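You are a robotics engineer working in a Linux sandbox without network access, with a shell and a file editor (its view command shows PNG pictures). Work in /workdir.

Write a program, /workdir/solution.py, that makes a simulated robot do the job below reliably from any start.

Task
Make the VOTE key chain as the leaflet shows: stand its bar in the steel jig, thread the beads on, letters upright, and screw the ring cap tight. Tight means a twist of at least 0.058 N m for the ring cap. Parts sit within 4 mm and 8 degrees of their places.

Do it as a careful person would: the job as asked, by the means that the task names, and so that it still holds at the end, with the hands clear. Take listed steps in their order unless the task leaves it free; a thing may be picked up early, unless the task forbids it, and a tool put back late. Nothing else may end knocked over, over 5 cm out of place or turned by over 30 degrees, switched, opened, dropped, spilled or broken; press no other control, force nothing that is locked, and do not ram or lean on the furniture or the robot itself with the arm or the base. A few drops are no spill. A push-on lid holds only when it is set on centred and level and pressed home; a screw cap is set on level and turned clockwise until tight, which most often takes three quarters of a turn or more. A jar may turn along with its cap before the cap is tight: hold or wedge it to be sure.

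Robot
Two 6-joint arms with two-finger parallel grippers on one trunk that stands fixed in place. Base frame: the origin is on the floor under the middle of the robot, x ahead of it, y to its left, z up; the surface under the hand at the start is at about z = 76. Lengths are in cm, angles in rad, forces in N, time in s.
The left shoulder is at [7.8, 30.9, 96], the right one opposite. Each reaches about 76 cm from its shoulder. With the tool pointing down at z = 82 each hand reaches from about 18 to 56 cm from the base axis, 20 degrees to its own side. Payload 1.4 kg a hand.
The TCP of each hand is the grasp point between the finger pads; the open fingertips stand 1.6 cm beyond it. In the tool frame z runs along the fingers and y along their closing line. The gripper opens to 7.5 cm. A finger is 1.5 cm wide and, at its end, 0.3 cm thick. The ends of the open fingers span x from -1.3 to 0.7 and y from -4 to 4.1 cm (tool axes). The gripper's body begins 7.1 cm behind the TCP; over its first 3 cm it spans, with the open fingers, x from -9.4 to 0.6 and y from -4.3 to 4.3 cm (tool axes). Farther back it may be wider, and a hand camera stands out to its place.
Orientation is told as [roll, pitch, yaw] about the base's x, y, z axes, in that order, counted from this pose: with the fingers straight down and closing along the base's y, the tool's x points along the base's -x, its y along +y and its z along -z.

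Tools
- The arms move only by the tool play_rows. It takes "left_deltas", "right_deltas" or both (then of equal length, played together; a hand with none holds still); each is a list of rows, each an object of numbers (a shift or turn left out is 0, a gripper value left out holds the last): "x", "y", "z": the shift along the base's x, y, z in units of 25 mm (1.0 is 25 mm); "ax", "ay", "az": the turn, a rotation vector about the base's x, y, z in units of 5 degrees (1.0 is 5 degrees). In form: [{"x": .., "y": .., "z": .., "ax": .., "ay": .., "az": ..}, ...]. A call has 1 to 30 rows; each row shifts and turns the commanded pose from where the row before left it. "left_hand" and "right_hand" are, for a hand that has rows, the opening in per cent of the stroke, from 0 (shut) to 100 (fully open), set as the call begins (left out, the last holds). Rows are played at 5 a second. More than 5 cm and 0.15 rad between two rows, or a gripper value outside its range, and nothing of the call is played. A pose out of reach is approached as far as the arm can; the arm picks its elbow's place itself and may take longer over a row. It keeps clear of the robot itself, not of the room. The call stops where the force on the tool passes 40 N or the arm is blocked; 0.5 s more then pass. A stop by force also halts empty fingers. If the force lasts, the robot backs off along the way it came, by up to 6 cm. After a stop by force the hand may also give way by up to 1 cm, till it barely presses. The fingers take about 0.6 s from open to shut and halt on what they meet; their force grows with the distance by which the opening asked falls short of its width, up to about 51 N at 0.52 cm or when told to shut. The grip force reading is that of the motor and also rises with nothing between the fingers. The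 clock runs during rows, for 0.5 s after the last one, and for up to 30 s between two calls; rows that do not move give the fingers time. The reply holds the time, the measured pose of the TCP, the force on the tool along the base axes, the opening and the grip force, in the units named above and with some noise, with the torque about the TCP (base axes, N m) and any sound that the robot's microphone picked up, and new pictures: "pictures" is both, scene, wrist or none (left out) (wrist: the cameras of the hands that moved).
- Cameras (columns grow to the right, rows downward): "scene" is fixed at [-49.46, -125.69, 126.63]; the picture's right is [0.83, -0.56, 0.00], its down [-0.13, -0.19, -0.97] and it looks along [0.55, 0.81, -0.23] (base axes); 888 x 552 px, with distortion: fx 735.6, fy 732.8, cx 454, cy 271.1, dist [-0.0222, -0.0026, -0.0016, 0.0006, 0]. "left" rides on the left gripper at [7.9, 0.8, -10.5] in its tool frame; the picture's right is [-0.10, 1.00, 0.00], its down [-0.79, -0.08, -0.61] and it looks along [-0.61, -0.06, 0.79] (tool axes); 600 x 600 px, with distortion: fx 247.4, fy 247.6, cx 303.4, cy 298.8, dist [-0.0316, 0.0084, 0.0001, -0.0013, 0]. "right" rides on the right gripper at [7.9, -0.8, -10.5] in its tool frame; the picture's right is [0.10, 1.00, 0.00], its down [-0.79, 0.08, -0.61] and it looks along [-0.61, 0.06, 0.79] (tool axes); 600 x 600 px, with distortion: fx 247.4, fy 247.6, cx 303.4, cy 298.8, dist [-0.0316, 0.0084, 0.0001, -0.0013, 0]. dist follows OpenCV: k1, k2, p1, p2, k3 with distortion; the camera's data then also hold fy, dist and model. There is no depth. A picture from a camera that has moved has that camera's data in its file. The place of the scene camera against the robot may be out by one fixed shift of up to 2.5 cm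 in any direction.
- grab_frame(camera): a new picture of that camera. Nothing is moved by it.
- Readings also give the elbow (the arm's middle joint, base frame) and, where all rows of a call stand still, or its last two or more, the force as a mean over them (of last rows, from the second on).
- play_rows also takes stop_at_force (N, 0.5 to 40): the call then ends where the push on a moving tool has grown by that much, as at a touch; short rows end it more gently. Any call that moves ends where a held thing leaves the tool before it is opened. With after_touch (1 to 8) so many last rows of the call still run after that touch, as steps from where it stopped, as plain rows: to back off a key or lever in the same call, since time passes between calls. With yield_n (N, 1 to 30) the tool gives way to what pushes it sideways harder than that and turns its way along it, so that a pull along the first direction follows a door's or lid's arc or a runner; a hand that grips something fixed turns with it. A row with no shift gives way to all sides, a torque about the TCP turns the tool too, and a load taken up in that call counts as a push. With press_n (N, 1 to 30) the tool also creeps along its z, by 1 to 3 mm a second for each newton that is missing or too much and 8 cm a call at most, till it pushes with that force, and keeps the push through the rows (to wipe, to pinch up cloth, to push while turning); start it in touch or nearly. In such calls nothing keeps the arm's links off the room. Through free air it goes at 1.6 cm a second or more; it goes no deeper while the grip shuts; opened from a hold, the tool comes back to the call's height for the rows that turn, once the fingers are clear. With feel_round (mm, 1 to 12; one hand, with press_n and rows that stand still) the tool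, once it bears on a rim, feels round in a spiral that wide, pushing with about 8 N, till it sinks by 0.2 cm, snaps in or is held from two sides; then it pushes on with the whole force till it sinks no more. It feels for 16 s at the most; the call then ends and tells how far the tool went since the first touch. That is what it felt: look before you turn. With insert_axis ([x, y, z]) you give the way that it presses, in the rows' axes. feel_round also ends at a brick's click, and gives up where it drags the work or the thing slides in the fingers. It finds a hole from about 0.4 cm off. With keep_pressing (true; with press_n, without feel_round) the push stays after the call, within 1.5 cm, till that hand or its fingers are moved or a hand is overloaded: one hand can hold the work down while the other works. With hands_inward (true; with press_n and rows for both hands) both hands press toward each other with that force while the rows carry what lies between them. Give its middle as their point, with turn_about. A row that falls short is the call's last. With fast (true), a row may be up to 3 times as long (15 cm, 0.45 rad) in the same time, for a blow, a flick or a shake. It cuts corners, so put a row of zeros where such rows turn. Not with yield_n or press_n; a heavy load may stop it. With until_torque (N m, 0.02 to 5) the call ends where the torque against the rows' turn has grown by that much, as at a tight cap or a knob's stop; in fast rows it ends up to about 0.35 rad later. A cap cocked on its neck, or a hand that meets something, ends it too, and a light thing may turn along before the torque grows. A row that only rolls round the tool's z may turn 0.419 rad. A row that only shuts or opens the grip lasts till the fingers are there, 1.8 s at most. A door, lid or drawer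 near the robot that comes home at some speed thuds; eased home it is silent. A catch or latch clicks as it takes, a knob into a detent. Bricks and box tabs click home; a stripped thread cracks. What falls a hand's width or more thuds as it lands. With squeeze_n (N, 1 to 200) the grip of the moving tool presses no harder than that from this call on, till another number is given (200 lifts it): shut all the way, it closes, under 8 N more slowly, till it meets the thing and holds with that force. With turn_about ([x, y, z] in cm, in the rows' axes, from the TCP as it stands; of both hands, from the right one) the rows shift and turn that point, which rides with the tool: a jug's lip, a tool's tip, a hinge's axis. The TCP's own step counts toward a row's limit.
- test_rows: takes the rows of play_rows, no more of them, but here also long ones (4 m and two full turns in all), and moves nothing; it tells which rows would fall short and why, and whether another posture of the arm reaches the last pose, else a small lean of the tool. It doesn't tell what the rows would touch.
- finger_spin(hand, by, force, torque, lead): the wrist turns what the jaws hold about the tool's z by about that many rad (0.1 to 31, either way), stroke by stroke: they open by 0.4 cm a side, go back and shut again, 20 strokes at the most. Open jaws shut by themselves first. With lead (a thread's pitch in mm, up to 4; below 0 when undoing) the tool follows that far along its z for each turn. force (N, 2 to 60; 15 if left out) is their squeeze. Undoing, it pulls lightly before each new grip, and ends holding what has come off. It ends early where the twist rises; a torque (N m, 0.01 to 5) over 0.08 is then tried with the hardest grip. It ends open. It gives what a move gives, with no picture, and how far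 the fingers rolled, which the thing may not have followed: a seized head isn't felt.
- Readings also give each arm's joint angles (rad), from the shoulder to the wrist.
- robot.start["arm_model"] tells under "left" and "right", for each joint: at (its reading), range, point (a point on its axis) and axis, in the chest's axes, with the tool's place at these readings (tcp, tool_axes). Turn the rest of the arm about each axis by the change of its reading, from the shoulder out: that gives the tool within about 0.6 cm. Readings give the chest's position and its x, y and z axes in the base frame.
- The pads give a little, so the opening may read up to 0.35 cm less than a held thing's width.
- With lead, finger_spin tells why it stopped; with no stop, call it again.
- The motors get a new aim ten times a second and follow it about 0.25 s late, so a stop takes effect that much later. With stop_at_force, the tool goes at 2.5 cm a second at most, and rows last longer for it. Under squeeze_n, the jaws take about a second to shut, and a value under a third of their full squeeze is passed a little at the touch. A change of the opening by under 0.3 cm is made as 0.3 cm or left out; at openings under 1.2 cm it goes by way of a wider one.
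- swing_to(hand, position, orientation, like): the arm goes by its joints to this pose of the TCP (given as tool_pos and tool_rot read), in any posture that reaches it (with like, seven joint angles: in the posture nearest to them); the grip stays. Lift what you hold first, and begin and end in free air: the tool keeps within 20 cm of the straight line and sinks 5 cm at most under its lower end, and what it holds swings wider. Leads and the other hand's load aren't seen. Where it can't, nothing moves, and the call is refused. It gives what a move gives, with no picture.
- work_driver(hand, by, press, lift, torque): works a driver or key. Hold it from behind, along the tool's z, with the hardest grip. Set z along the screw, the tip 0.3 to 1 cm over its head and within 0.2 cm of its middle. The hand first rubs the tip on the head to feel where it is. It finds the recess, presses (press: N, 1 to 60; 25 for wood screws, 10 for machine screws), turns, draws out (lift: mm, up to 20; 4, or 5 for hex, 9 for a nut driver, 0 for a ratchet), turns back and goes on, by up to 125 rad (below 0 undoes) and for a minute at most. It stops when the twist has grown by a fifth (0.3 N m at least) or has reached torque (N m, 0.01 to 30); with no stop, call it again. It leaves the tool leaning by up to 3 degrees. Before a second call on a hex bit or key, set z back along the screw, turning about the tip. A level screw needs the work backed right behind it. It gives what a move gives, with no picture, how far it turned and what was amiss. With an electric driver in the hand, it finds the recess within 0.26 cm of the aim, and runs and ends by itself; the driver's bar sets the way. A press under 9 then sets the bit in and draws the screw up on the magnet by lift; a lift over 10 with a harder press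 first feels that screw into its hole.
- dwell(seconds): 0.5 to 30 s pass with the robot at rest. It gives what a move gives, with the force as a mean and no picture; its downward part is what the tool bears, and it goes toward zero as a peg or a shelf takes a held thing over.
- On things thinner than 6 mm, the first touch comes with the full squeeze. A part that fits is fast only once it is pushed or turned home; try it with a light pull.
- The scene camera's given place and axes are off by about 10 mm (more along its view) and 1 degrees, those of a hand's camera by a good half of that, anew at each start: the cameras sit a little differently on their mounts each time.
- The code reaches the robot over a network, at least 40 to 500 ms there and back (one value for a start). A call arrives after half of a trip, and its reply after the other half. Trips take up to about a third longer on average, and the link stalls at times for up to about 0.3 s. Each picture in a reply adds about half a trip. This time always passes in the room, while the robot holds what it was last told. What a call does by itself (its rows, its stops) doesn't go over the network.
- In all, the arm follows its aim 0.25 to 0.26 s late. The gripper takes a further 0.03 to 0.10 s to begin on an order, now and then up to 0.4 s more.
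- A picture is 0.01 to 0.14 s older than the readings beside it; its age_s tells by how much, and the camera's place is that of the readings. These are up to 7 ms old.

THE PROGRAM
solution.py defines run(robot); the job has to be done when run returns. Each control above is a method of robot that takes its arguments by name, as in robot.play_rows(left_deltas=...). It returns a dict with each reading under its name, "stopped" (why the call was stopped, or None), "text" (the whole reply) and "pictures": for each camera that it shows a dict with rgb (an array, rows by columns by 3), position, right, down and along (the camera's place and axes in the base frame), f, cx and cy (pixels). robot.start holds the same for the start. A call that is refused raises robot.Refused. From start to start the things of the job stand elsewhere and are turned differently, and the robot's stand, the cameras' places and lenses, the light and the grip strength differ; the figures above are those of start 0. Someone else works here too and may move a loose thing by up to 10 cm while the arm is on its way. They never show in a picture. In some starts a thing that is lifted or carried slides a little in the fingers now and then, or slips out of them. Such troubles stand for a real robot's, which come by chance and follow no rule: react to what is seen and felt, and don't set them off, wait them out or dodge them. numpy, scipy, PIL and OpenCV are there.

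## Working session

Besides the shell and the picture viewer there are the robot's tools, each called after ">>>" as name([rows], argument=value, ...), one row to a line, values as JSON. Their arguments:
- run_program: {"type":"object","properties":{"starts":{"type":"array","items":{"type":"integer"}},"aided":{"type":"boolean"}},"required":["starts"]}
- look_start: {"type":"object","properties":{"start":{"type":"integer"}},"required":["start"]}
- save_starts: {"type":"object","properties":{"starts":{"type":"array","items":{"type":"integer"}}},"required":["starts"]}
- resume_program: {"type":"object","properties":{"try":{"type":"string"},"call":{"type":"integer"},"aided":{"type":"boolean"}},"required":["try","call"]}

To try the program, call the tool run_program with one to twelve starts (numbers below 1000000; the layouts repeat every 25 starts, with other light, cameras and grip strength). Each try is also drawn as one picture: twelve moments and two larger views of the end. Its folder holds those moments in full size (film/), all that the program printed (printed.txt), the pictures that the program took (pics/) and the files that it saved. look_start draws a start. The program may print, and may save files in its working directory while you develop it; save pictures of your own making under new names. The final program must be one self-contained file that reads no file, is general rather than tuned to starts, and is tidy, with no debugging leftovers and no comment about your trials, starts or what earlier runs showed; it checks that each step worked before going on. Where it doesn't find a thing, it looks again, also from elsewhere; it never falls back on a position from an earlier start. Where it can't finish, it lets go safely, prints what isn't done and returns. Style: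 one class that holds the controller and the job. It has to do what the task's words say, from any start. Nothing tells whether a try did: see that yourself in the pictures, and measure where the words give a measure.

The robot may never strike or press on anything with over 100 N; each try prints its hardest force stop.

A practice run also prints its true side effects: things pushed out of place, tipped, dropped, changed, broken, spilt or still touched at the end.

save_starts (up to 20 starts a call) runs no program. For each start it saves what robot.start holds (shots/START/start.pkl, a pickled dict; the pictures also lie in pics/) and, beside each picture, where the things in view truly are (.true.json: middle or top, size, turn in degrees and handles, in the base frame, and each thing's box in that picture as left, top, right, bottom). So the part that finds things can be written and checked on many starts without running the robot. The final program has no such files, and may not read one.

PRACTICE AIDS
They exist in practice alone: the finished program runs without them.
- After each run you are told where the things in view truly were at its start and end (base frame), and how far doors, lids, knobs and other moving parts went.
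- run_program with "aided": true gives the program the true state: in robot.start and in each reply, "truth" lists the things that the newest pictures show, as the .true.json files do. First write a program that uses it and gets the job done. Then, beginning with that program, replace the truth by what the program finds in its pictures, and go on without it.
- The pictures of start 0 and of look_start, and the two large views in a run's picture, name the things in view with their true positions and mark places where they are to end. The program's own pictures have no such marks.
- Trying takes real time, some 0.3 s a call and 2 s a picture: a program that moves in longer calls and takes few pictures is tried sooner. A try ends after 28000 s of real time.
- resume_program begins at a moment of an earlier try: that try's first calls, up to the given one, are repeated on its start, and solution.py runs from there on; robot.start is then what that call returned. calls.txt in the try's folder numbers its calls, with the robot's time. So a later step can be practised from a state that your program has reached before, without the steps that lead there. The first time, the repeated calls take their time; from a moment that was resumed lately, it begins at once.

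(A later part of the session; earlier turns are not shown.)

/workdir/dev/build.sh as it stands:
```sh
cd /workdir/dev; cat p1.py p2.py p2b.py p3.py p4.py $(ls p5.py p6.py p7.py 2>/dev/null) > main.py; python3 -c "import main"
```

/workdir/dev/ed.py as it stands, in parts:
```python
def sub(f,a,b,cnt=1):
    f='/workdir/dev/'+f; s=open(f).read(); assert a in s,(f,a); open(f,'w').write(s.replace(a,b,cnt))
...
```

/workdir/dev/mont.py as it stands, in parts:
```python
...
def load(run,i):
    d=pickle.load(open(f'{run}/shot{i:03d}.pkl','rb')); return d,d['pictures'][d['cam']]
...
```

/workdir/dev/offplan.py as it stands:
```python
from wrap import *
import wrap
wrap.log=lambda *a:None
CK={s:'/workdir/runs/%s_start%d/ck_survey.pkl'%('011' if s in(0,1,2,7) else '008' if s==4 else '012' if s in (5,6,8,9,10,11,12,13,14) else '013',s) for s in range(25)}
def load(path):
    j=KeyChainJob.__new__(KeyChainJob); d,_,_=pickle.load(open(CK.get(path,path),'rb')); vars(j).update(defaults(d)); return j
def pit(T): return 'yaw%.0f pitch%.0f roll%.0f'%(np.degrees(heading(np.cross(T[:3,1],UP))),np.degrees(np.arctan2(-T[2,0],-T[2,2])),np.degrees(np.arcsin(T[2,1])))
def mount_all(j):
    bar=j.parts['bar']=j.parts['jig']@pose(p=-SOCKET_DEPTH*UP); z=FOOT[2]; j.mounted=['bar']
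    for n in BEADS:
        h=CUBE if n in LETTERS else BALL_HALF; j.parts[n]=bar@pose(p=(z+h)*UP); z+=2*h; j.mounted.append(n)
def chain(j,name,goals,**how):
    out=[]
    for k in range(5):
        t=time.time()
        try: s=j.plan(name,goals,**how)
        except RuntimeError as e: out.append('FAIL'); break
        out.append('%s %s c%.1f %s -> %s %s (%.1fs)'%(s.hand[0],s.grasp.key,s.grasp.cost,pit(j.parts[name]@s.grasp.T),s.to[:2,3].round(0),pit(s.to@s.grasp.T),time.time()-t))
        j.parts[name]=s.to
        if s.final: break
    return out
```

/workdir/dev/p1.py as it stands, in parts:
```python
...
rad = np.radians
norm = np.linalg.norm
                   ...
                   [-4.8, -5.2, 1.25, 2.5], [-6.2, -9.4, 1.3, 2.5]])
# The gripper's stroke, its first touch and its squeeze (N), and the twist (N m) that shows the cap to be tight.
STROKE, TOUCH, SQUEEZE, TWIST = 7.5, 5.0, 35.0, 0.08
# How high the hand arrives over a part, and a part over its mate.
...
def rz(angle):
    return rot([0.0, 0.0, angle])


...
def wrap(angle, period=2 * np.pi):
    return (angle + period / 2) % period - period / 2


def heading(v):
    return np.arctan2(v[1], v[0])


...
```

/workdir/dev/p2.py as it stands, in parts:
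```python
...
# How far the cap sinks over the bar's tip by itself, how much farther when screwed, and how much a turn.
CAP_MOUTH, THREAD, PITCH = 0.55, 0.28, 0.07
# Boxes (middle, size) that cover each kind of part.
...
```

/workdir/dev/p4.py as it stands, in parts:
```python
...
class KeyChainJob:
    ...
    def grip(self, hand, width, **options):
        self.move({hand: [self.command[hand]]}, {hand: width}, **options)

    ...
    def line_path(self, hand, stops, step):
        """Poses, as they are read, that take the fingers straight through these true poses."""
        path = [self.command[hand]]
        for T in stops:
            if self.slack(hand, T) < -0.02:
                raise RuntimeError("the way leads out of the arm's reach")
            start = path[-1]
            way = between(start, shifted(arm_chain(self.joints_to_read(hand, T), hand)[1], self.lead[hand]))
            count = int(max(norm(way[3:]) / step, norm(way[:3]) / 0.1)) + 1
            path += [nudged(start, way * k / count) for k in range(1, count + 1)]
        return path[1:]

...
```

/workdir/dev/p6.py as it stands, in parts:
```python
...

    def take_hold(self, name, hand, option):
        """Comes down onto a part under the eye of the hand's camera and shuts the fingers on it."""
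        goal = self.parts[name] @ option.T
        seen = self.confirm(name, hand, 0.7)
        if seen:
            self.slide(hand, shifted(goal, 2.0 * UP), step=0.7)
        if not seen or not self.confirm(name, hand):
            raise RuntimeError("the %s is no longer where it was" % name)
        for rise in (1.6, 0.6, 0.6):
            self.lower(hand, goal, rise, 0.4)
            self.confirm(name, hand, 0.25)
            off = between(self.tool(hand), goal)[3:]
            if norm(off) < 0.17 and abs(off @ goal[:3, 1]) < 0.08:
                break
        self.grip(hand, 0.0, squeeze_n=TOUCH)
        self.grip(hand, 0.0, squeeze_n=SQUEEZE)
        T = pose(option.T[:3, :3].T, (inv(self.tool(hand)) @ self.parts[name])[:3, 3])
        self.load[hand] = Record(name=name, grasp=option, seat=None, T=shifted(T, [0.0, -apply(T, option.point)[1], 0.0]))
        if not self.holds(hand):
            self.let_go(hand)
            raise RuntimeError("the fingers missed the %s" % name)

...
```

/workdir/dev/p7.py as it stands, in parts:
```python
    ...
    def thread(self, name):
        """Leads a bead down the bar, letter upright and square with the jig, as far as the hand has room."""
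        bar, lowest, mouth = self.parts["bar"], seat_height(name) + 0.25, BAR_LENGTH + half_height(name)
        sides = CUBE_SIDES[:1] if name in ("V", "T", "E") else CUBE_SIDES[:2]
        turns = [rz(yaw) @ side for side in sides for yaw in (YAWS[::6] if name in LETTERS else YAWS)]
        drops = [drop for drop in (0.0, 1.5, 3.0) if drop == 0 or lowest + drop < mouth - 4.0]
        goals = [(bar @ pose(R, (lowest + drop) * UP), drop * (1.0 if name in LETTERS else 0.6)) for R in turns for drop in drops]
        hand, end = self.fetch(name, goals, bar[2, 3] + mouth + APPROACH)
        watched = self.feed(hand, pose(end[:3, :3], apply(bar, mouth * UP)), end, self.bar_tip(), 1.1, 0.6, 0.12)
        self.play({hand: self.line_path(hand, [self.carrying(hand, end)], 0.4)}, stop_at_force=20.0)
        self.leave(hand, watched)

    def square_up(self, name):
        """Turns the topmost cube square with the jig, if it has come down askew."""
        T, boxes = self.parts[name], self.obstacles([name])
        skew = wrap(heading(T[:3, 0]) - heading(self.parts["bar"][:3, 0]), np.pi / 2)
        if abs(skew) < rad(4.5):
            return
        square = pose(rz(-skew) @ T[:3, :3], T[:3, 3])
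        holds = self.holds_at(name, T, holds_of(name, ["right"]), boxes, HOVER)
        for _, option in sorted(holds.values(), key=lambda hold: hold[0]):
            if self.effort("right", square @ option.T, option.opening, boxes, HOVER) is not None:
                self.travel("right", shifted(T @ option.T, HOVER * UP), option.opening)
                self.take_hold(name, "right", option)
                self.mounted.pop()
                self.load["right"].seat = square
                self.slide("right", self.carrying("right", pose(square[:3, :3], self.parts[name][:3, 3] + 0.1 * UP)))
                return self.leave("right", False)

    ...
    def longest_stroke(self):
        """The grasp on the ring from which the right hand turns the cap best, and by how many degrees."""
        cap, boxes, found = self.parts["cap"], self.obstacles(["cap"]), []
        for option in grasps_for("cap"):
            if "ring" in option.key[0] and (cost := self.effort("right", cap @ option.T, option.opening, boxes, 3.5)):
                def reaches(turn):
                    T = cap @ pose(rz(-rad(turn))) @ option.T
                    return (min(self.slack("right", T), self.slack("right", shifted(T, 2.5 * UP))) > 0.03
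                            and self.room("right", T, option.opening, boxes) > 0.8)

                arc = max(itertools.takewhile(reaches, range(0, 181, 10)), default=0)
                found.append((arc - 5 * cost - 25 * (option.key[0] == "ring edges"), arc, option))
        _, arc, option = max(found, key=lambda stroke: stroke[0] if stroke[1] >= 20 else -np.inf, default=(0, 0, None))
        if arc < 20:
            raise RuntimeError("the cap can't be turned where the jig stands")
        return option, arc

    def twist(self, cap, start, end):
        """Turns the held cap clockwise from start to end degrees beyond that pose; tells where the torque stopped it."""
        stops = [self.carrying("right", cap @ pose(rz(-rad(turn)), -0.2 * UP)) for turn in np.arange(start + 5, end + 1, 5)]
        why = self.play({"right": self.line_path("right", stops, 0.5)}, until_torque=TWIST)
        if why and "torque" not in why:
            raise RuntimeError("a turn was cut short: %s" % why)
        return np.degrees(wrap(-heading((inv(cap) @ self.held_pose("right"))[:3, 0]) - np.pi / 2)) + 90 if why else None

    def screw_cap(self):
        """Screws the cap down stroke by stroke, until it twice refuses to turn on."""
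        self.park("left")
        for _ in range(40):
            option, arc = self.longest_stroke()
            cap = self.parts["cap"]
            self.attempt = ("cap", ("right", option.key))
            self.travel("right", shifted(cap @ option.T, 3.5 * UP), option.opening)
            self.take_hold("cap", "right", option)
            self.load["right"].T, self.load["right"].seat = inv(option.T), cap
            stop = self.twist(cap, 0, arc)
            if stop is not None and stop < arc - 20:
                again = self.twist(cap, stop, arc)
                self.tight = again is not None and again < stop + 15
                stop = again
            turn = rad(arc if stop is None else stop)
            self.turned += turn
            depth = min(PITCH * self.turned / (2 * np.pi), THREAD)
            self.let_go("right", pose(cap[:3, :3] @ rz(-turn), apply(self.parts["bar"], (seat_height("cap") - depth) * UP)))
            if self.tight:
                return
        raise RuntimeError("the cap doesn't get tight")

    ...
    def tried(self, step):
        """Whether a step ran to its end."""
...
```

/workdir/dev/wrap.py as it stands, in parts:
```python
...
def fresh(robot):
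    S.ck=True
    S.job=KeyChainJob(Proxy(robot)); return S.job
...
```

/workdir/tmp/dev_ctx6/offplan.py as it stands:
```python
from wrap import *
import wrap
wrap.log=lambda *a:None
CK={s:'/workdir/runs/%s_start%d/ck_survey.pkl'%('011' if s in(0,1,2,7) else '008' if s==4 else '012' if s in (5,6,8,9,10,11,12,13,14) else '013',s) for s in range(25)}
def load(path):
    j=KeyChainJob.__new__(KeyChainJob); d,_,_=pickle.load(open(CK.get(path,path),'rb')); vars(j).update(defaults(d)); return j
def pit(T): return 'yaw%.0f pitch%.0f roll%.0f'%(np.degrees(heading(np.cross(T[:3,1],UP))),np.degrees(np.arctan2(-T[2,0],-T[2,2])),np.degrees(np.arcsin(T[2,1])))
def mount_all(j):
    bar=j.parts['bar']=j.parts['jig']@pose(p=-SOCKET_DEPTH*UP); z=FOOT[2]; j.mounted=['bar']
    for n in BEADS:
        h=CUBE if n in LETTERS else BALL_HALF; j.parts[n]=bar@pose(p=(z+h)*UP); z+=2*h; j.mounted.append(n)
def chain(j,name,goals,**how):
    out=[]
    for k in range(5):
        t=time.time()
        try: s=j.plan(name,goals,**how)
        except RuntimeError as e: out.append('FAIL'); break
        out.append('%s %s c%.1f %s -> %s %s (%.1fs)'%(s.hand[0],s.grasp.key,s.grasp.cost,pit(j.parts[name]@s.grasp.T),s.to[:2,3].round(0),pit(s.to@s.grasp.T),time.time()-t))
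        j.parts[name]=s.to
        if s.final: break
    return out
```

```bash
cd /workdir; grep -h "until_torque\| a [0-9]* held\|back cap" runs/016_start7/log.txt | head -64 | sed 's/c *[0-9.]* *> play r 12 {.until_torque.: 0.06}//; s/held.*cap/cap/; s/| jig.*//' | cut -c1-130; cat runs/016_start7/solution.py; python3 -c "
import json
for t in json.load(open('shots/5/pics/000_right.true.json')) if 1 else []:
    print(t)
" | head -20; ls shots/5 shots/5/pics
```

```text
 128  267.8  p [41.51 -6.75 92.91] F [3.5 2.3 4.2] M [0.   0.08 0.05] w 0.22 26.3  
 129  267.8 c  0.8  a 60 cap [41.6 -7.3 91.2] y-117.0 t1 | bar [41.6 -7.5 83.2] y-80.0 t1 
 130  271.9  p [41.83 -6.88 92.87] F [-3.5 -3.1 -1.1] M [ 0.04 -0.04  0.06] w 0.22 26.0  
 131  271.9 c  0.9  a 120 cap [41.9 -7.5 91.2] y-178.0 t1 | bar [41.7 -7.6 83.2] y-80.0 t1 
 132  276.0  p [41.75 -7.09 92.83] F [-2.7 -3.1  0.1] M [-0.02 -0.01 -0.01] w 0.22 25.5  
 133  276.0 c  1.0  a 180 cap [41.8 -7.8 91.2] y122.0 t1 | bar [41.7 -7.7 83.2] y-80.0 t1 
 137  289.7 c  1.0  back cap [41.6 -7.6 91.2] y123.0 t0 | bar [41.6 -7.6 83.2] y-80.0 t0 
 139  296.1  p [41.45 -7.07 93.  ] F [-4.5 -2.2  2.8] M [-0.01  0.04  0.03] w 0.22 29.1  
 140  296.1 c  1.1  a 60 cap [41.6 -7.5 91.1] y62.0 t0 | bar [41.6 -7.6 83.2] y-81.0 t0 
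 141  300.2  p [41.54 -6.95 92.98] F [1.7 1.3 7. ] M [-0.04  0.06  0.06] w 0.22 28.4  
 142  300.2 c  1.1  a 120 cap [41.7 -7.6 91.1] y3.0 t0 | bar [41.6 -7.6 83.2] y-81.0 t1 
 143  304.3  p [41.77 -7.02 92.98] F [ 0.7 -0.1  3.5] M [-0.02 -0.02  0.03] w 0.22 28.8  
 144  304.3 c  1.2  a 180 cap [41.8 -7.7 91.1] y-58.0 t1 | bar [41.7 -7.7 83.2] y-81.0 t1 
 148  317.6 c  1.2  back cap [41.6 -7.6 91.1] y-57.0 t0 | bar [41.6 -7.6 83.2] y-80.0 t0 
 150  324.0  p [41.39 -7.03 92.85] F [3.7 2.8 5.6] M [-0.07  0.09  0.06] w 0.22 26.3  
 151  324.0 c  1.3  a 60 cap [41.6 -7.5 91.1] y-118.0 t0 | bar [41.6 -7.6 83.2] y-81.0 t0 
 152  328.1  p [41.51 -6.95 92.86] F [-2.1 -0.9  0.3] M [0.04 0.04 0.06] w 0.22 25.9  
 153  328.1 c  1.4  a 120 cap [41.7 -7.6 91.1] y-177.0 t0 | bar [41.6 -7.6 83.2] y-81.0 t0 
 154  332.1  p [41.65 -6.98 92.81] F [-3.2 -2.2 -0.5] M [ 0.04 -0.05  0.05] w 0.22 26.5  
 155  332.1 c  1.4  a 180 cap [41.8 -7.7 91.1] y122.0 t1 | bar [41.7 -7.7 83.2] y-81.0 t1 
 159  345.4 c  1.5  back cap [41.6 -7.6 91.1] y123.0 t0 | bar [41.6 -7.6 83.2] y-80.0 t0 
 161  352.7  p [41.48 -7.04 92.96] F [-1.   0.3  6.9] M [-0.09  0.07  0.07] w 0.23 25.1  
 162  352.7 c  1.5  a 60 cap [41.6 -7.6 91.1] y62.0 t0 | bar [41.6 -7.6 83.2] y-81.0 t0 
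 163  356.8  p [41.64 -6.88 92.96] F [3.  1.  6.4] M [0.01 0.04 0.07] w 0.23 25.2  
 164  356.8 c  1.6  a 120 cap [41.8 -7.5 91. ] y3.0 t1 | bar [41.7 -7.6 83.2] y-81.0 t1 
 165  360.9  p [41.81 -7.07 92.92] F [-3.6 -2.9  1.7] M [-0.03 -0.04  0.05] w 0.23 25.2  
 166  360.9 c  1.6  a 180 cap [41.9 -7.7 91. ] y-57.0 t1 | bar [41.7 -7.7 83.2] y-81.0 t1 
 170  374.4 c  1.7  back cap [41.6 -7.6 91. ] y-57.0 t0 | bar [41.6 -7.6 83.2] y-80.0 t0 
 172  380.9  p [41.44 -7.07 92.74] F [4.  3.1 5.5] M [0.   0.09 0.06] w 0.22 24.7  
 173  380.9 c  1.8  a 60 cap [41.6 -7.5 91. ] y-118.0 t0 | bar [41.6 -7.6 83.2] y-81.0 t0 
 174  385.0  p [41.62 -7.02 92.69] F [-5.6 -2.3  0.4] M [ 0.01 -0.01  0.07] w 0.22 25.1  
 175  385.0 c  1.8  a 120 cap [41.8 -7.6 91. ] y-177.0 t1 | bar [41.7 -7.6 83.2] y-81.0 t1 
 176  389.1  p [41.67 -7.03 92.71] F [-4.1 -2.2  0. ] M [ 0.05 -0.01  0.07] w 0.22 25.3  
 177  389.1 c  1.9  a 180 cap [41.8 -7.8 91. ] y122.0 t1 | bar [41.7 -7.7 83.2] y-81.0 t1 
 181  402.7 c  2.0  back cap [41.6 -7.6 91. ] y123.0 t0 | bar [41.6 -7.6 83.2] y-80.0 t0 
 183  409.3  p [41.46 -7.03 92.7 ] F [-6.  -4.3  0.4] M [-0.04  0.03  0.05] w 0.22 28.8  
 184  409.3 c  2.0  a 60 cap [41.7 -7.5 91. ] y62.0 t0 | bar [41.6 -7.6 83.2] y-81.0 t0 
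 185  413.4  p [41.54 -7.05 92.7 ] F [2.7 1.9 5. ] M [0.01 0.05 0.04] w 0.22 28.7  
 186  413.4 c  2.1  a 120 cap [41.7 -7.6 91. ] y3.0 t1 | bar [41.7 -7.6 83.2] y-81.0 t1 
 187  417.5  p [41.73 -7.04 92.64] F [-3.9 -2.6  0.7] M [ 0.02 -0.02  0.09] w 0.22 29.1  
 188  417.5 c  2.1  a 180 cap [41.8 -7.8 91. ] y-58.0 t1 | bar [41.7 -7.7 83.2] y-81.0 t1 
 192  430.8 c  2.2  back cap [41.6 -7.6 91. ] y-57.0 t0 | bar [41.6 -7.6 83.2] y-80.0 t0 
 194  437.5  p [41.39 -7.1  92.77] F [-3.4 -1.8  2.7] M [-0.07  0.04  0.02] w 0.22 28.7  
 195  437.5 c  2.2  a 60 cap [41.6 -7.6 91. ] y-117.0 t0 | bar [41.6 -7.6 83.2] y-81.0 t0 
 196  441.6  p [41.48 -7.   92.77] F [-0.1  0.5  5.4] M [0.   0.07 0.04] w 0.22 28.4  
 197  441.6 c  2.3  a 120 cap [41.7 -7.6 90.9] y-177.0 t0 | bar [41.7 -7.6 83.2] y-81.0 t1 
 198  445.7  p [41.68 -7.02 92.71] F [-1.5 -0.1  3.9] M [0.01 0.05 0.02] w 0.22 28.0  
 199  445.7 c  2.3  a 180 cap [41.8 -7.8 90.9] y122.0 t1 | bar [41.7 -7.7 83.2] y-81.0 t1 
 203  459.5 c  2.4  back cap [41.6 -7.6 90.9] y123.0 t0 | bar [41.6 -7.6 83.2] y-80.0 t0 
 205  466.1  p [41.45 -7.12 92.71] F [1.5 1.2 5.8] M [-0.04  0.06  0.07] w 0.22 26.3  
 206  466.1 c  2.5  a 60 cap [41.6 -7.6 90.9] y63.0 t0 | bar [41.6 -7.6 83.2] y-81.0 t0 
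 207  470.3  p [41.52 -6.99 92.67] F [-1.9 -0.1  3.4] M [0.   0.03 0.03] w 0.22 26.6  
 208  470.3 c  2.5  a 120 cap [41.8 -7.6 90.9] y3.0 t1 | bar [41.7 -7.6 83.2] y-81.0 t1 
 209  475.6  p [41.66 -7.05 92.61] F [-2.   0.   1.6] M [-0.01 -0.02  0.1 ] w 0.22 26.3  
 210  475.6 c  2.6  a 180 cap [41.7 -7.8 90.9] y-57.0 t1 | bar [41.7 -7.7 83.2] y-82.0 t1 
 214  488.8 c  2.6  back cap [41.6 -7.6 90.9] y-55.0 t0 | bar [41.6 -7.6 83.2] y-80.0 t0 
 216  492.6  p [41.42 -7.14 92.54] F [-1.2 -2.1  0.2] M [-0.02 -0.01  0.04] w 0.19 25.5 stopped in row 3 (right hand): the torque 
 217  492.6 c  2.7  a 60 cap [41.5 -7.7 90.9] y-62.0 t1 | bar [41.6 -7.6 83.2] y-83.0 t1 
 218  494.8  p [41.39 -7.12 92.53] F [-3.1 -2.   0.9] M [-0.02  0.02  0.05] w 0.19 25.4 stopped in row 3 (right hand): the torque 
 219  494.8 c  2.7  a 60 cap [41.5 -7.6 90.9] y-63.0 t1 | bar [41.5 -7.6 83.2] y-84.0 t1 
 220  496.9 c  2.7  > play r 11 {'until_torque': 0.1} p [41.4  -7.1  92.53] F [-0.9 -1.1  0. ] M [-0.01 -0.01 -0.01] w 0.19 26.0 s
 221  496.9 c  2.8  a 60 cap [41.5 -7.6 90.9] y-65.0 t1 | bar [41.5 -7.6 83.2] y-86.0 t0 
 222  499.1 c  2.8  > play r 11 {'until_torque': 0.1} p [41.35 -7.12 92.52] F [-2.2 -0.8  0. ] M [0.   0.   0.08] w 0.19 25.6 stop
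 223  499.1 c  2.8  a 60 cap [41.4 -7.6 90.9] y-67.0 t1 | bar [41.5 -7.6 83.2] y-88.0 t1 
import sys; sys.path.insert(0,'/workdir/dev')
from wrap import *
@guarded
def run(robot):
    j=restore(robot,'/workdir/runs/014_start7/ck_down.pkl'); S.draw=True
    bar=j.parts['bar']; tip=BAR_LENGTH*UP
    goal=shifted(j.goal,-1.3*UP)
    j.slide('left',shifted(j.tool('left'),[-6,6,0]),step=2); j.park('left')
    limit=[0.06,0.06,0.1,0.1,0.15,0.2,0.3,0.5]
    for stroke in range(12):
        for a in range(60,181,60):
            while True:
                done=-heading((inv(goal)@j.held_pose('right'))[:3,0])%(2*np.pi); done=np.degrees(done); done=done-360*(done>300)
                if done>a-5: break
                j.play({'right':j.line_path('right',[j.carrying('right',goal@pose(rz(-rad(b)))) for b in np.arange(a,done+1,-5)[::-1]],0.5)},until_torque=limit[0]); why=j.reply['stopped']; j.snap('right')
                log('a',a,'held',j.held_pose('right')[:3,3]-apply(bar,tip),'dq',np.degrees(joints_for(j.command['right'],'right')-j.joints('right')),trs('cap','bar','jig'))
                if why:
                    limit.pop(0)
                    if not limit: return
        j.grip('right',1.6)
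        up=lambda b,h: j.carrying('right',shifted(goal@pose(rz(-rad(b))),h*UP))
        goal=shifted(goal,-0.04*UP)
        j.slide('right',up(180,3.5),*[up(b,3.5) for b in range(170,-1,-10)],up(0,0.3),step=0.7); j.snap('right'); log('back',trs('cap','bar','jig'))
        j.grip('right',0.0,SQUEEZE)
        save(j,'stroke%d'%stroke)
time_s
things
shots/5:
pics
start.pkl

shots/5/pics:
000_left.json
000_left.png
000_left.true.json
000_right.json
000_right.png
000_right.true.json
000_scene.json
000_scene.png
000_scene.true.json
```

```bash
cd /workdir
cat > /tmp/e2.py <<'E'
from ed import *
sub('p4.py',"norm(way[:3]) / 0.1)) + 1","norm(way[:3]) / 0.11)) + 1")
sub('p2.py',"CAP_MOUTH, THREAD, PITCH = 0.55, 0.28, 0.07","CAP_MOUTH, THREAD, PITCH = 0.52, 0.33, 0.085\n# Tightening the cap turns the bar and its beads clockwise through its play in the socket; cubes go on half of it ahead.\nAHEAD = rad(1.75)")
sub('p7.py',"turns = [rz(yaw) @ side for side in sides","turns = [rz(yaw + AHEAD) @ side for side in sides")
sub('p7.py','''skew = wrap(heading(T[:3, 0]) - heading(self.parts["bar"][:3, 0]), np.pi / 2)''','''skew = wrap(heading(T[:3, 0]) - heading(self.parts["bar"][:3, 0]) - AHEAD, np.pi / 2)''')
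sub('p7.py','''                arc = max(itertools.takewhile(reaches, range(0, 181, 10)), default=0)
                found.append((arc - 5 * cost - 25 * (option.key[0] == "ring edges"), arc, option))''','''                most = 180 if option.key[0] == "ring flat" else 90
                arc = max(itertools.takewhile(reaches, range(0, most + 1, 10)), default=0)
                found.append((arc - 5 * cost + 0.2 * most, arc, option))''')
sub('p7.py',"np.arange(start + 5, end + 1, 5)]","np.arange(end, start + 3, -6)[::-1]]")
sub('p7.py','''            self.take_hold("cap", "right", option)
''','''            self.take_hold("cap", "right", option, FIRM)
''')
sub('p7.py','''            if stop is not None and stop < arc - 20:
                again = self.twist(cap, stop, arc)
                self.tight = again is not None and again < stop + 15
''','''            if stop is not None and stop < arc - 30:
                again = self.twist(cap, stop, arc)
                self.tight = again is not None and again < stop + 25
''')
sub('p6.py',"def take_hold(self, name, hand, option):","def take_hold(self, name, hand, option, squeeze=SQUEEZE):")
sub('p6.py',"self.grip(hand, 0.0, squeeze_n=SQUEEZE)","self.grip(hand, 0.0, squeeze_n=squeeze)")
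sub('p1.py',"""# The gripper's stroke, its first touch and its squeeze (N), and the twist (N m) that shows the cap to be tight.
STROKE, TOUCH, SQUEEZE, TWIST = 7.5, 5.0, 35.0, 0.08""","""# The gripper's stroke; its first touch, its squeeze and its squeeze for screwing (N); the twist (N m) of a tight cap.
STROKE, TOUCH, SQUEEZE, FIRM, TWIST = 7.5, 5.0, 35.0, 50.0, 0.08""")
E
./py /tmp/e2.py && bash dev/build.sh; cd dev; ../py fake.py 5 7 2 2>&1 | cut -c1-250; cd ..
cat > solution.py <<'E'
import sys; sys.path.insert(0,'/workdir/dev')
from wrap import *
@guarded
def run(robot):
    j=fresh(robot)
    for _ in range(3):
        if j.tried(j.work): break
        j.tried(j.recover)
    j.tried(j.stand_clear); print('mounted',len(j.mounted),'tight',j.tight)
E
```

```text
Traceback (most recent call last):
  File "/workdir/dev/fake.py", line 69, in <module>
    print(a,dry(j),flush=True)
            ~~~^^^
  File "/workdir/dev/fake.py", line 59, in dry
    try: j.work(); j.stand_clear(); res='ok'
         ~~~~~~^^
  File "/workdir/dev/main.py", line 1862, in work
    self.screw_cap()
    ~~~~~~~~~~~~~~^^
  File "/workdir/dev/wrap.py", line 81, in g
    try: r=f(self,*a,**k)
           ~^^^^^^^^^^^^^
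  File "/workdir/dev/main.py", line 1830, in screw_cap
    self.take_hold("cap", "right", option, FIRM)
    ~~~~~~~~~~~~~~^^^^^^^^^^^^^^^^^^^^^^^^^^^^^^
TypeError: th() takes 4 positional arguments but 5 were given
```

```bash
cd /workdir; cat dev/fake.py
```

```text
# kinematic dry run of the whole job (no pictures): fake.py LAYOUT.. [-v] [-m SEED moves the jig]
from offplan import *
import wrap as W, copy
V='-v' in sys.argv
class Fake:
    class Refused(Exception): pass
    def __init__(s,j): s.j=j; s.T={h:reading_pose(j.reply,h) for h in HANDS}; s.w={h:j.width(h) for h in HANDS}; s.calls=s.rows=0; s.minslack=9; s.turn=0; s.gap=9
    def play_rows(s,**k):
        s.calls+=1; stopped=None; j=s.j
        n=max(len(k.get(h+'_deltas',[])) for h in HANDS); s.rows+=n
        for h in HANDS:
            for r in k.get(h+'_deltas',[]):
                st=np.array([r[a] for a in('ax','ay','az','x','y','z')])*np.repeat([rad(5),2.5],3)
                assert norm(st[:3])<=0.15 and norm(st[3:])<=5,('row',st)
                if 'until_torque' in k:
                    if s.turn>=rad(1400): stopped='torque'; break
                    s.turn-=st[2]
                s.T[h]=nudged(s.T[h],st); q=joints_for(s.T[h],h)
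                sl=-1 if q is None else min((q-JOINT_LOW).min(),(JOINT_HIGH-q).min()); s.minslack=min(s.minslack,sl); s.gap=min(s.gap,body_gap(q,h) if q is not None else 9)
            if h+'_hand' in k:
                s.w[h]=k[h+'_hand']*STROKE/100
                if s.w[h]==0: s.w[h]=s.next_width-0.05
        r={'stopped':stopped,'text':''}
        for h in HANDS:
            r[h+'_tool_pos']=s.T[h][:3,3]; r[h+'_tool_rot']=Rotation.from_matrix(s.T[h][:3,:3]@DOWN).as_euler('xyz'); r[h+'_width']=s.w[h]
        return r
J=KeyChainJob; OUT=[]
J.snap=lambda s,h:Record(T=s.tool(h)@s.eye(h),hand=h)
J.confirm=lambda s,n,h,w=0:True
J.sight_load=lambda s,h,m,w:None
def see_load(s,h): s.parts[s.load[h].name]=s.held_pose(h)
J.see_load=see_load
def find_again(s,n):
    if len(s.inspect(s.parts[n][:3,3],3))<3: OUT.append('fewviews')
J.find_again=find_again
def check_seated(s,n,v): s.mounted.append(n); return True
J.check_seated=check_seated
_th=J.take_hold
def th(s,n,h,o):
    s.robot.next_width=o.width
    if o.key[0][:4]!='ring' or n not in s.mounted: OUT.append('%s:%s%s%s'%(n.replace(' round','R'),h[0],'' if not V else ' %s %s'%(o.key[0],pit(s.parts[n]@o.T)),'' if not o.cost else '(c%.1f)'%o.cost))
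    else: OUT.append('|' if o.key[0]=='ring flat' else '/')
    return _th(s,n,h,o)
J.take_hold=th
_po=J.post_observer
def po(s,h,t,w):
    r=_po(s,h,t,w); l=s.load[h]
    d=(w[2]@l.T)[2,3]-l.seat[2,3]
    OUT.append('[p%.0f%s%s%s]'%(np.degrees(np.arctan2(-w[2][2,0],-w[2][2,2])),' drop%.1f'%d if d>0.3 else '','' if r else ' NOOBS',' '+pit(w[2]) if V else '')); return r
J.post_observer=po
_wd=J.withdraw
def wd(s,h,length=4.0):
    a=s.tool(h); _wd(s,h,length); b=s.tool(h)
    g=min(s.room(h,shifted(a,(b-a)[:3,3]*f),s.width(h),s.obstacles()) for f in np.linspace(0,1,17))
    if g<-0.02: OUT.append('WD%.2f'%g)
J.withdraw=wd
def dry(j):
    del OUT[:]; j.robot=f=Fake(j); j.command=dict(f.T); j.survey=lambda:None; t=time.time()
    try: j.work(); j.stand_clear(); res='ok'
    except RuntimeError as e:
        res='FAIL %s'%e
        if V: res+=" @"+">".join(f.name for f in traceback.extract_tb(e.__traceback__) if f.name not in("g","dry"))
    return '%s %s calls%d rows%d slack%.2f body%.1f %.0fs'%(res,' '.join(OUT).replace('| ','|').replace('/ ','/'),f.calls,f.rows,f.minslack,f.gap,time.time()-t)
if __name__=='__main__':
    for a in sys.argv[1:]:
        if a[0]=='-': continue
        j=load(int(a))
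        if a=='21': j.parts['O']=pose(p=[55.7,3.0,77.65])
        print(a,dry(j),flush=True)
```

```bash
cd /workdir; sed -i 's/def th(s,n,h,o):/def th(s,n,h,o,*a):/; s/return _th(s,n,h,o)/return _th(s,n,h,o,*a)/' dev/fake.py; cd dev; (../py fake.py 5 2 > ../tmp/f0.txt 2>&1 & ../py fake.py 7 12 > ../tmp/f1.txt 2>&1; wait); cat ../tmp/f0.txt ../tmp/f1.txt | cut -c1-250
```

```text
5 ok bar:r [p30] firstR:r [p52] E:l E:r [p38] T:r(c0.5) [p38] O:r O:r [p22] V:r [p30] lastR:r [p30] cap:r [p90] WD-0.02 ||||||||| calls215 rows1933 slack0.03 body0.5 96s
2 ok bar:r [p30] firstR:r [p45] E:r [p38] T:r T:r [p22] O:r [p45] V:r [p30] lastR:r(c0.5) [p30] cap:l(c0.5) [p98] WD-0.10 /|/|/|/|/|/|/|/| calls256 rows1999 slack0.10 body1.7 89s
7 ok bar:r [p30] firstR:r [p45] E:r [p38] T:l T:r [p60] O:r [p45] V:r(c1.5) [p68] lastR:r [p23] cap:r [p30] |||||||| calls195 rows1777 slack0.05 body2.7 99s
12 ok bar:r [p30] firstR:r [p52] E:r E:r [p68] T:r [p38] O:r [p38] V:r [p22] lastR:r [p30] cap:r WD-0.11 cap:r [p90] WD-0.02 |||||||| calls207 rows1954 slack0.05 body3.0 99s
```

>>> run_program(starts=[1,19,20,2], aided=true)

```text
start 1: the program ran to its end; ended at 1373 s after 678 calls; force stops 0; side effects: none; picture: runs/028_start1/film.png
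truly, at the start (base frame, cm): beading jig middle [44.3, -6.7, 77.1], turned -171.0 degrees; key chain bar middle [48.6, 1.2, 83.2], turned -90.0 degrees; round bead middle [45.4, 0.8, 77.5], turned -91.0 degrees; gold e bead middle [50.5, 5.5, 77.6], turned -29.0 degrees; red t bead middle [43.4, 20.8, 77.6], turned -85.0 degrees; silver o bead middle [48.6, 20.8, 77.6], turned -76.0 degrees; blue v bead middle [43.8, 11.4, 77.6], turned -171.0 degrees; round bead middle [46.5, 7.8, 77.5], turned 144.0 degrees; ring cap middle [39.5, 13.2, 76.7], turned 147.0 degrees; bead board middle [46.0, 11.0, 77.0], turned -90.0 degrees; key chain leaflet middle [60.6, -0.8, 90.5], turned -89.0 degrees; stir stick middle [48.4, 63.2, 76.1], turned -94.0 degrees; stir stick middle [51.6, 64.0, 76.1], turned -89.0 degrees; stir stick middle [54.8, 63.2, 76.1], turned -92.0 degrees; stir stick middle [58.0, 64.0, 76.1], turned -87.0 degrees
truly, at the end (base frame, cm): beading jig middle [45.3, -8.3, 77.1], turned 164.0 degrees; key chain bar middle [45.3, -8.3, 83.2], turned -106.0 degrees; round bead middle [45.4, -8.3, 79.9], turned -84.0 degrees; gold e bead middle [45.3, -8.4, 81.4], turned 73.0 degrees; red t bead middle [45.3, -8.4, 83.1], turned -17.0 degrees; silver o bead middle [45.3, -8.4, 84.8], turned -19.0 degrees; blue v bead middle [45.3, -8.4, 86.5], turned -109.0 degrees; round bead middle [45.3, -8.3, 88.1], turned 127.0 degrees; ring cap middle [45.3, -8.3, 91.1], turned -97.0 degrees; stir stick middle [48.4, 63.2, 76.1], turned -94.0 degrees; stir stick middle [51.6, 64.0, 76.1], turned -89.0 degrees; silver key clip middle [45.5, -71.1, 76.2], turned -90.0 degrees; stir stick middle [54.8, 63.2, 76.1], turned -92.0 degrees; brass key clip middle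 [44.5, -75.6, 76.2], turned -90.0 degrees; bead board middle [46.0, 11.1, 77.0], turned -90.0 degrees; stir stick middle [58.0, 64.0, 76.1], turned -87.0 degrees
truly, parts that move: kitchen scale tare button slides from 0 (shut) to 2 (open) mm: -0 at the start, -0 to -0 on the way, -0 at the end; charm mould right edge turns from 0 (shut) to 80 (open) degrees: -0 at the start, -0 to -0 on the way, -0 at the end; letter mould left edge turns from 0 (shut) to 80 (open) degrees: 0 at the start, 0 to 0 on the way, 0 at the end; letter mould right edge turns from 0 (shut) to 80 (open) degrees: 0 at the start, 0 to 0 on the way, 0 at the end; charm mould left edge turns from 0 (shut) to 80 (open) degrees: 0 at the start, 0 to 0 on the way, 0 at the end
Trouble: the fingers missed the cap.
Trouble: the cap is not to be found.
Trouble: the cap is not to be found.
mounted 7 tight False
calls 678 t 1373 cpu 594

start 19: the program ran to its end; ended at 1751 s after 793 calls; force stops 0; side effects: none; picture: runs/028_start19/film.png
truly, at the start (base frame, cm): beading jig middle [42.5, -15.0, 77.1], turned -90.0 degrees; key chain bar middle [43.6, -3.8, 83.2], turned -90.0 degrees; round bead middle [35.9, 19.9, 76.7], turned 126.0 degrees; gold e bead middle [43.6, 3.0, 77.6], turned -102.0 degrees; red t bead middle [34.6, 13.7, 76.8], turned -32.0 degrees; silver o bead middle [42.1, 19.5, 76.8], turned -90.0 degrees; blue v bead middle [38.4, 9.4, 77.6], turned -96.0 degrees; round bead middle [45.0, 10.8, 77.5], turned 75.0 degrees; ring cap middle [36.5, 3.4, 77.1], turned 90.0 degrees; bead board middle [41.0, 6.0, 77.0], turned -90.0 degrees; key chain leaflet middle [55.1, -6.1, 90.5], turned -90.0 degrees; kitchen scale tare button middle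 [60.9, 26.5, 77.9], slid to -0.0 (shut 0.0, open 0.2); charm mould middle [69.5, -18.0, 76.4], turned -90.0 degrees
truly, at the end (base frame, cm): beading jig middle [42.5, -15.0, 77.1], turned -90.0 degrees; key chain bar middle [42.5, -15.0, 83.2], turned -92.0 degrees; round bead middle [42.5, -15.0, 88.1], turned 63.0 degrees; gold e bead middle [42.5, -15.0, 81.4], turned -91.0 degrees; red t bead middle [42.5, -15.0, 83.1], turned 0.0 degrees; silver o bead middle [42.5, -15.0, 84.8], turned -94.0 degrees; blue v bead middle [42.5, -15.0, 86.5], turned -95.0 degrees; round bead middle [42.5, -15.0, 79.9], turned 134.0 degrees; ring cap middle [42.5, -15.0, 90.9], turned 10.0 degrees; stir stick middle [43.4, 58.2, 76.1], turned -94.0 degrees; stir stick middle [46.6, 59.0, 76.1], turned -89.0 degrees; stir stick middle [49.8, 58.2, 76.1], turned -92.0 degrees; stir stick middle [53.0, 59.0, 76.1], turned -87.0 degrees; coaster mould middle [65.0, -43.5, 76.8], turned -90.0 degrees; silver key clip middle [40.5, -76.1, 76.2], turned -90.0 degrees; mixing cup middle [65.0, 50.0, 80.3], turned -90.0 degrees
truly, parts that move: kitchen scale tare button slides from 0 (shut) to 2 (open) mm: -0 at the start, -0 to -0 on the way, -0 at the end; charm mould right edge turns from 0 (shut) to 80 (open) degrees: -0 at the start, -0 to -0 on the way, -0 at the end; letter mould left edge turns from 0 (shut) to 80 (open) degrees: 0 at the start, 0 to 0 on the way, 0 at the end
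Trouble: no free way for the right hand.
Trouble: the last round won't go into place.
mounted 8 tight True
calls 793 t 1750 cpu 331

start 20: the program ran to its end; ended at 1022 s after 523 calls; force stops 0; side effects: none; picture: runs/028_start20/film.png
truly, at the start (base frame, cm): beading jig middle [48.0, -23.3, 77.1], turned 52.0 degrees; key chain bar middle [48.6, -8.8, 83.2], turned -90.0 degrees; round bead middle [45.0, -6.9, 77.5], turned -97.0 degrees; gold e bead middle [52.5, 14.4, 76.8], turned 24.0 degrees; red t bead middle [40.6, 14.7, 76.8], turned -56.0 degrees; silver o bead middle [38.6, -6.0, 76.8], turned -106.0 degrees; blue v bead middle [39.7, 10.4, 76.8], turned -2.0 degrees; round bead middle [43.4, -2.0, 77.5], turned -90.0 degrees; ring cap middle [39.4, -0.4, 76.8], turned -74.0 degrees; key chain leaflet middle [61.0, -10.0, 90.5], turned -90.0 degrees; stir stick middle [48.4, 53.2, 76.1], turned -94.0 degrees; bead board middle [46.0, 1.0, 77.0], turned -90.0 degrees; stir stick middle [51.6, 54.0, 76.1], turned -89.0 degrees; stir stick middle [54.8, 53.2, 76.1], turned -92.0 degrees; stir stick middle [58.0, 54.0, 76.1], turned -87.0 degrees
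truly, at the end (base frame, cm): beading jig middle [47.9, -23.3, 77.1], turned 56.0 degrees; key chain bar middle [48.0, -23.3, 83.2], turned -33.0 degrees; round bead middle [47.9, -23.3, 79.9], turned -16.0 degrees; gold e bead middle [48.0, -23.3, 81.4], turned 61.0 degrees; red t bead middle [48.0, -23.3, 83.1], turned -23.0 degrees; silver o bead middle [48.0, -23.3, 84.8], turned -28.0 degrees; blue v bead middle [48.0, -23.3, 86.5], turned 62.0 degrees; round bead middle [48.0, -23.3, 88.1], turned 29.0 degrees; ring cap middle [48.0, -23.3, 91.0], turned -40.0 degrees; stir stick middle [48.4, 53.2, 76.1], turned -94.0 degrees; stir stick middle [51.6, 54.0, 76.1], turned -89.0 degrees; stir stick middle [54.8, 53.2, 76.1], turned -92.0 degrees; stir stick middle [58.0, 54.0, 76.1], turned -87.0 degrees; key chain leaflet middle [61.0, -10.0, 90.5], turned -90.0 degrees; mixing cup middle [70.0, 45.0, 80.3], turned -90.0 degrees; coaster mould middle [70.0, -48.5, 76.8], turned -90.0 degrees
truly, parts that move: kitchen scale tare button slides from 0 (shut) to 2 (open) mm: -0 at the start, -0 to -0 on the way, -0 at the end; charm mould right edge turns from 0 (shut) to 80 (open) degrees: -0 at the start, -0 to -0 on the way, -0 at the end; letter mould left edge turns from 0 (shut) to 80 (open) degrees: 0 at the start, 0 to 0 on the way, 0 at the end; charm mould left edge turns from 0 (shut) to 80 (open) degrees: 0 at the start, 0 to 0 on the way, 0 at the end
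Trouble: the cap is no longer where it was.
Trouble: the jig is not to be seen.
Trouble: the cap is no longer where it was.
mounted 7 tight False
calls 523 t 1022 cpu 354

start 2: the program ran to its end; ended at 814 s after 305 calls; force stops 0; side effects: none; picture: runs/028_start2/film.png
truly, at the start (base frame, cm): beading jig middle [48.2, -18.1, 77.1], turned -167.0 degrees; key chain bar middle [53.6, -8.8, 83.2], turned -90.0 degrees; round bead middle [56.9, -8.7, 76.7], turned -166.0 degrees; gold e bead middle [50.9, -1.2, 77.6], turned 47.0 degrees; red t bead middle [44.5, 8.9, 76.8], turned 103.0 degrees; silver o bead middle [53.6, 10.8, 77.6], turned -76.0 degrees; blue v bead middle [44.6, 3.8, 76.8], turned -70.0 degrees; round bead middle [53.5, -5.3, 77.5], turned 105.0 degrees; ring cap middle [48.8, -11.4, 77.1], turned -51.0 degrees; stir stick middle [53.4, 53.2, 76.1], turned -94.0 degrees; stir stick middle [56.6, 54.0, 76.1], turned -89.0 degrees; stir stick middle [59.8, 53.2, 76.1], turned -92.0 degrees; bead board middle [51.0, 1.0, 77.0], turned -90.0 degrees; key chain leaflet middle [66.0, -10.0, 90.5], turned -90.0 degrees; stir stick middle [63.0, 54.0, 76.1], turned -87.0 degrees
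truly, at the end (base frame, cm): beading jig middle [48.9, -24.3, 77.1], turned -159.0 degrees; key chain bar middle [48.9, -24.3, 83.2], turned -159.0 degrees; round bead middle [56.9, -8.7, 76.7], turned -166.0 degrees; gold e bead middle [50.9, -1.2, 77.6], turned 47.0 degrees; red t bead middle [44.5, 8.9, 76.8], turned 103.0 degrees; silver o bead middle [53.6, 10.8, 77.6], turned -76.0 degrees; blue v bead middle [44.6, 3.8, 76.8], turned -70.0 degrees; round bead middle [50.8, -21.6, 78.9], turned -118.0 degrees; ring cap middle [48.8, -11.3, 77.1], turned -51.0 degrees; stir stick middle [53.4, 53.2, 76.1], turned -94.0 degrees; stir stick middle [56.6, 54.0, 76.1], turned -89.0 degrees; stir stick middle [59.8, 53.2, 76.1], turned -92.0 degrees; stir stick middle [63.0, 54.0, 76.1], turned -87.0 degrees
truly, parts that move: kitchen scale tare button slides from 0 (shut) to 2 (open) mm: -0 at the start, -0 to -0 on the way, -0 at the end; charm mould right edge turns from 0 (shut) to 80 (open) degrees: -0 at the start, -0 to -0 on the way, -0 at the end; letter mould left edge turns from 0 (shut) to 80 (open) degrees: 0 at the start, 0 to 0 on the way, 0 at the end; letter mould right edge turns from 0 (shut) to 80 (open) degrees: 0 at the start, 0 to 0 on the way, 0 at the end
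Trouble: the jig is no longer where it was.
Trouble: the first round is not to be seen in its place.
Trouble: the jig is not to be seen.
mounted 1 tight False
calls 305 t 814 cpu 416
```

```bash
cd /workdir; for r in runs/028_*; do echo $r; grep "!!\|ERR" $r/log.txt | cut -c1-220; done
```

```text
runs/028_start1
  64  112.1 c 95.1  ERR mm jig [0 0 0] bar [0 0 0] first round [0 0 0] last round [0 0 0] cap [0 0 1] V [0 0 1] T [0 0 1] E [0 0 0] O [0 0 1]
 404  717.2 c187.9    !! RuntimeError('the fingers missed the cap') @ screw_cap>take_hold
 556 1071.9 c408.4  ERR mm bar [ 3 -4  0] first round [-68 -38  -2] last round [ 6 -9  0] V [0 5 1] T [ 2 -4  0] O [ 3 -6  0] E [ 1 -3  0] jig [-2  2  0]
 556 1071.9 c408.5    !! RuntimeError('the cap is not to be found') @ set_cap>fetch
 677 1345.1 c594.0  ERR mm bar [0 0 0] first round [  0   0 -82] last round [0 0 0] V [1 0 1] T [1 0 1] O [1 0 1] E [1 0 1] jig [0 0 0]
 677 1345.1 c594.0    !! RuntimeError('the cap is not to be found') @ set_cap>fetch
runs/028_start19
  64  145.7 c 80.9  ERR mm jig [0 0 0] bar [0 0 0] first round [0 0 0] cap [0 0 0] last round [0 0 0] V [0 0 0] T [0 1 1] O [0 0 0] E [0 0 1]
 212  513.0 c162.7    !! RuntimeError('no free way for the right hand') @ square_up>travel
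 283  691.4 c219.1  ERR mm bar [0 0 0] first round [0 1 0] T [0 0 1] E [0 0 1] jig [0 0 0] cap [0 1 0] last round [-1  0  1] V [0 1 0] O [0 1 0]
 497 1102.8 c251.3    !! RuntimeError("the last round won't go into place") @ thread>feed
 568 1262.0 c299.3  ERR mm bar [0 0 0] first round [0 0 0] T [0 1 1] E [0 0 1] last round [ 0  0 -8] V [1 0 1] O [0 1 1] jig [0 0 0] cap [-51  -7   0]
runs/028_start2
 120  341.3 c239.2  ERR mm jig [ 0 -1  0] bar [ 0 -1  0] first round [0 0 1] T [0 1 0] cap [0 1 1] V [0 1 1] E [0 0 1] O [1 1 0]
 136  375.0 c242.9    !! RuntimeError('the jig is no longer where it was') @ stand_bar>feed>sight_load
 208  536.0 c355.2  ERR mm bar [  1   1 -36] jig [0 0 0] first round [-1  0  0] T [0 1 0] cap [-1  0  1] V [0 0 0] last round [-1 -1  1] E [0 0 0] O [1 0 0]
 275  740.9 c397.3    !! RuntimeError('the first round is not to be seen in its place') @ thread>leave
 303  791.7 c415.8    !! RuntimeError('the jig is not to be seen') @ survey>map_bench
runs/028_start20
  70  158.0 c194.9  ERR mm jig [0 0 0] bar [ 0  0 -1] first round [0 0 0] last round [0 0 0] E [0 0 0] O [1 1 1] V [0 0 0] T [0 0 0] cap [ 0  1 -1]
 297  573.0 c273.5    !! RuntimeError('the cap is no longer where it was') @ set_cap>fetch>pick>take_hold
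 325  613.3 c291.1    !! RuntimeError('the jig is not to be seen') @ survey>map_bench
 396  748.5 c335.9  ERR mm bar [0 0 0] first round [  0   1 -82] last round [0 1 0] E [0 0 0] O [1 0 0] V [1 0 0] T [1 0 0] jig [0 0 0] cap [-91 -12   1]
 521 1016.3 c354.1    !! RuntimeError('the cap is no longer where it was') @ screw_cap>take_hold
```

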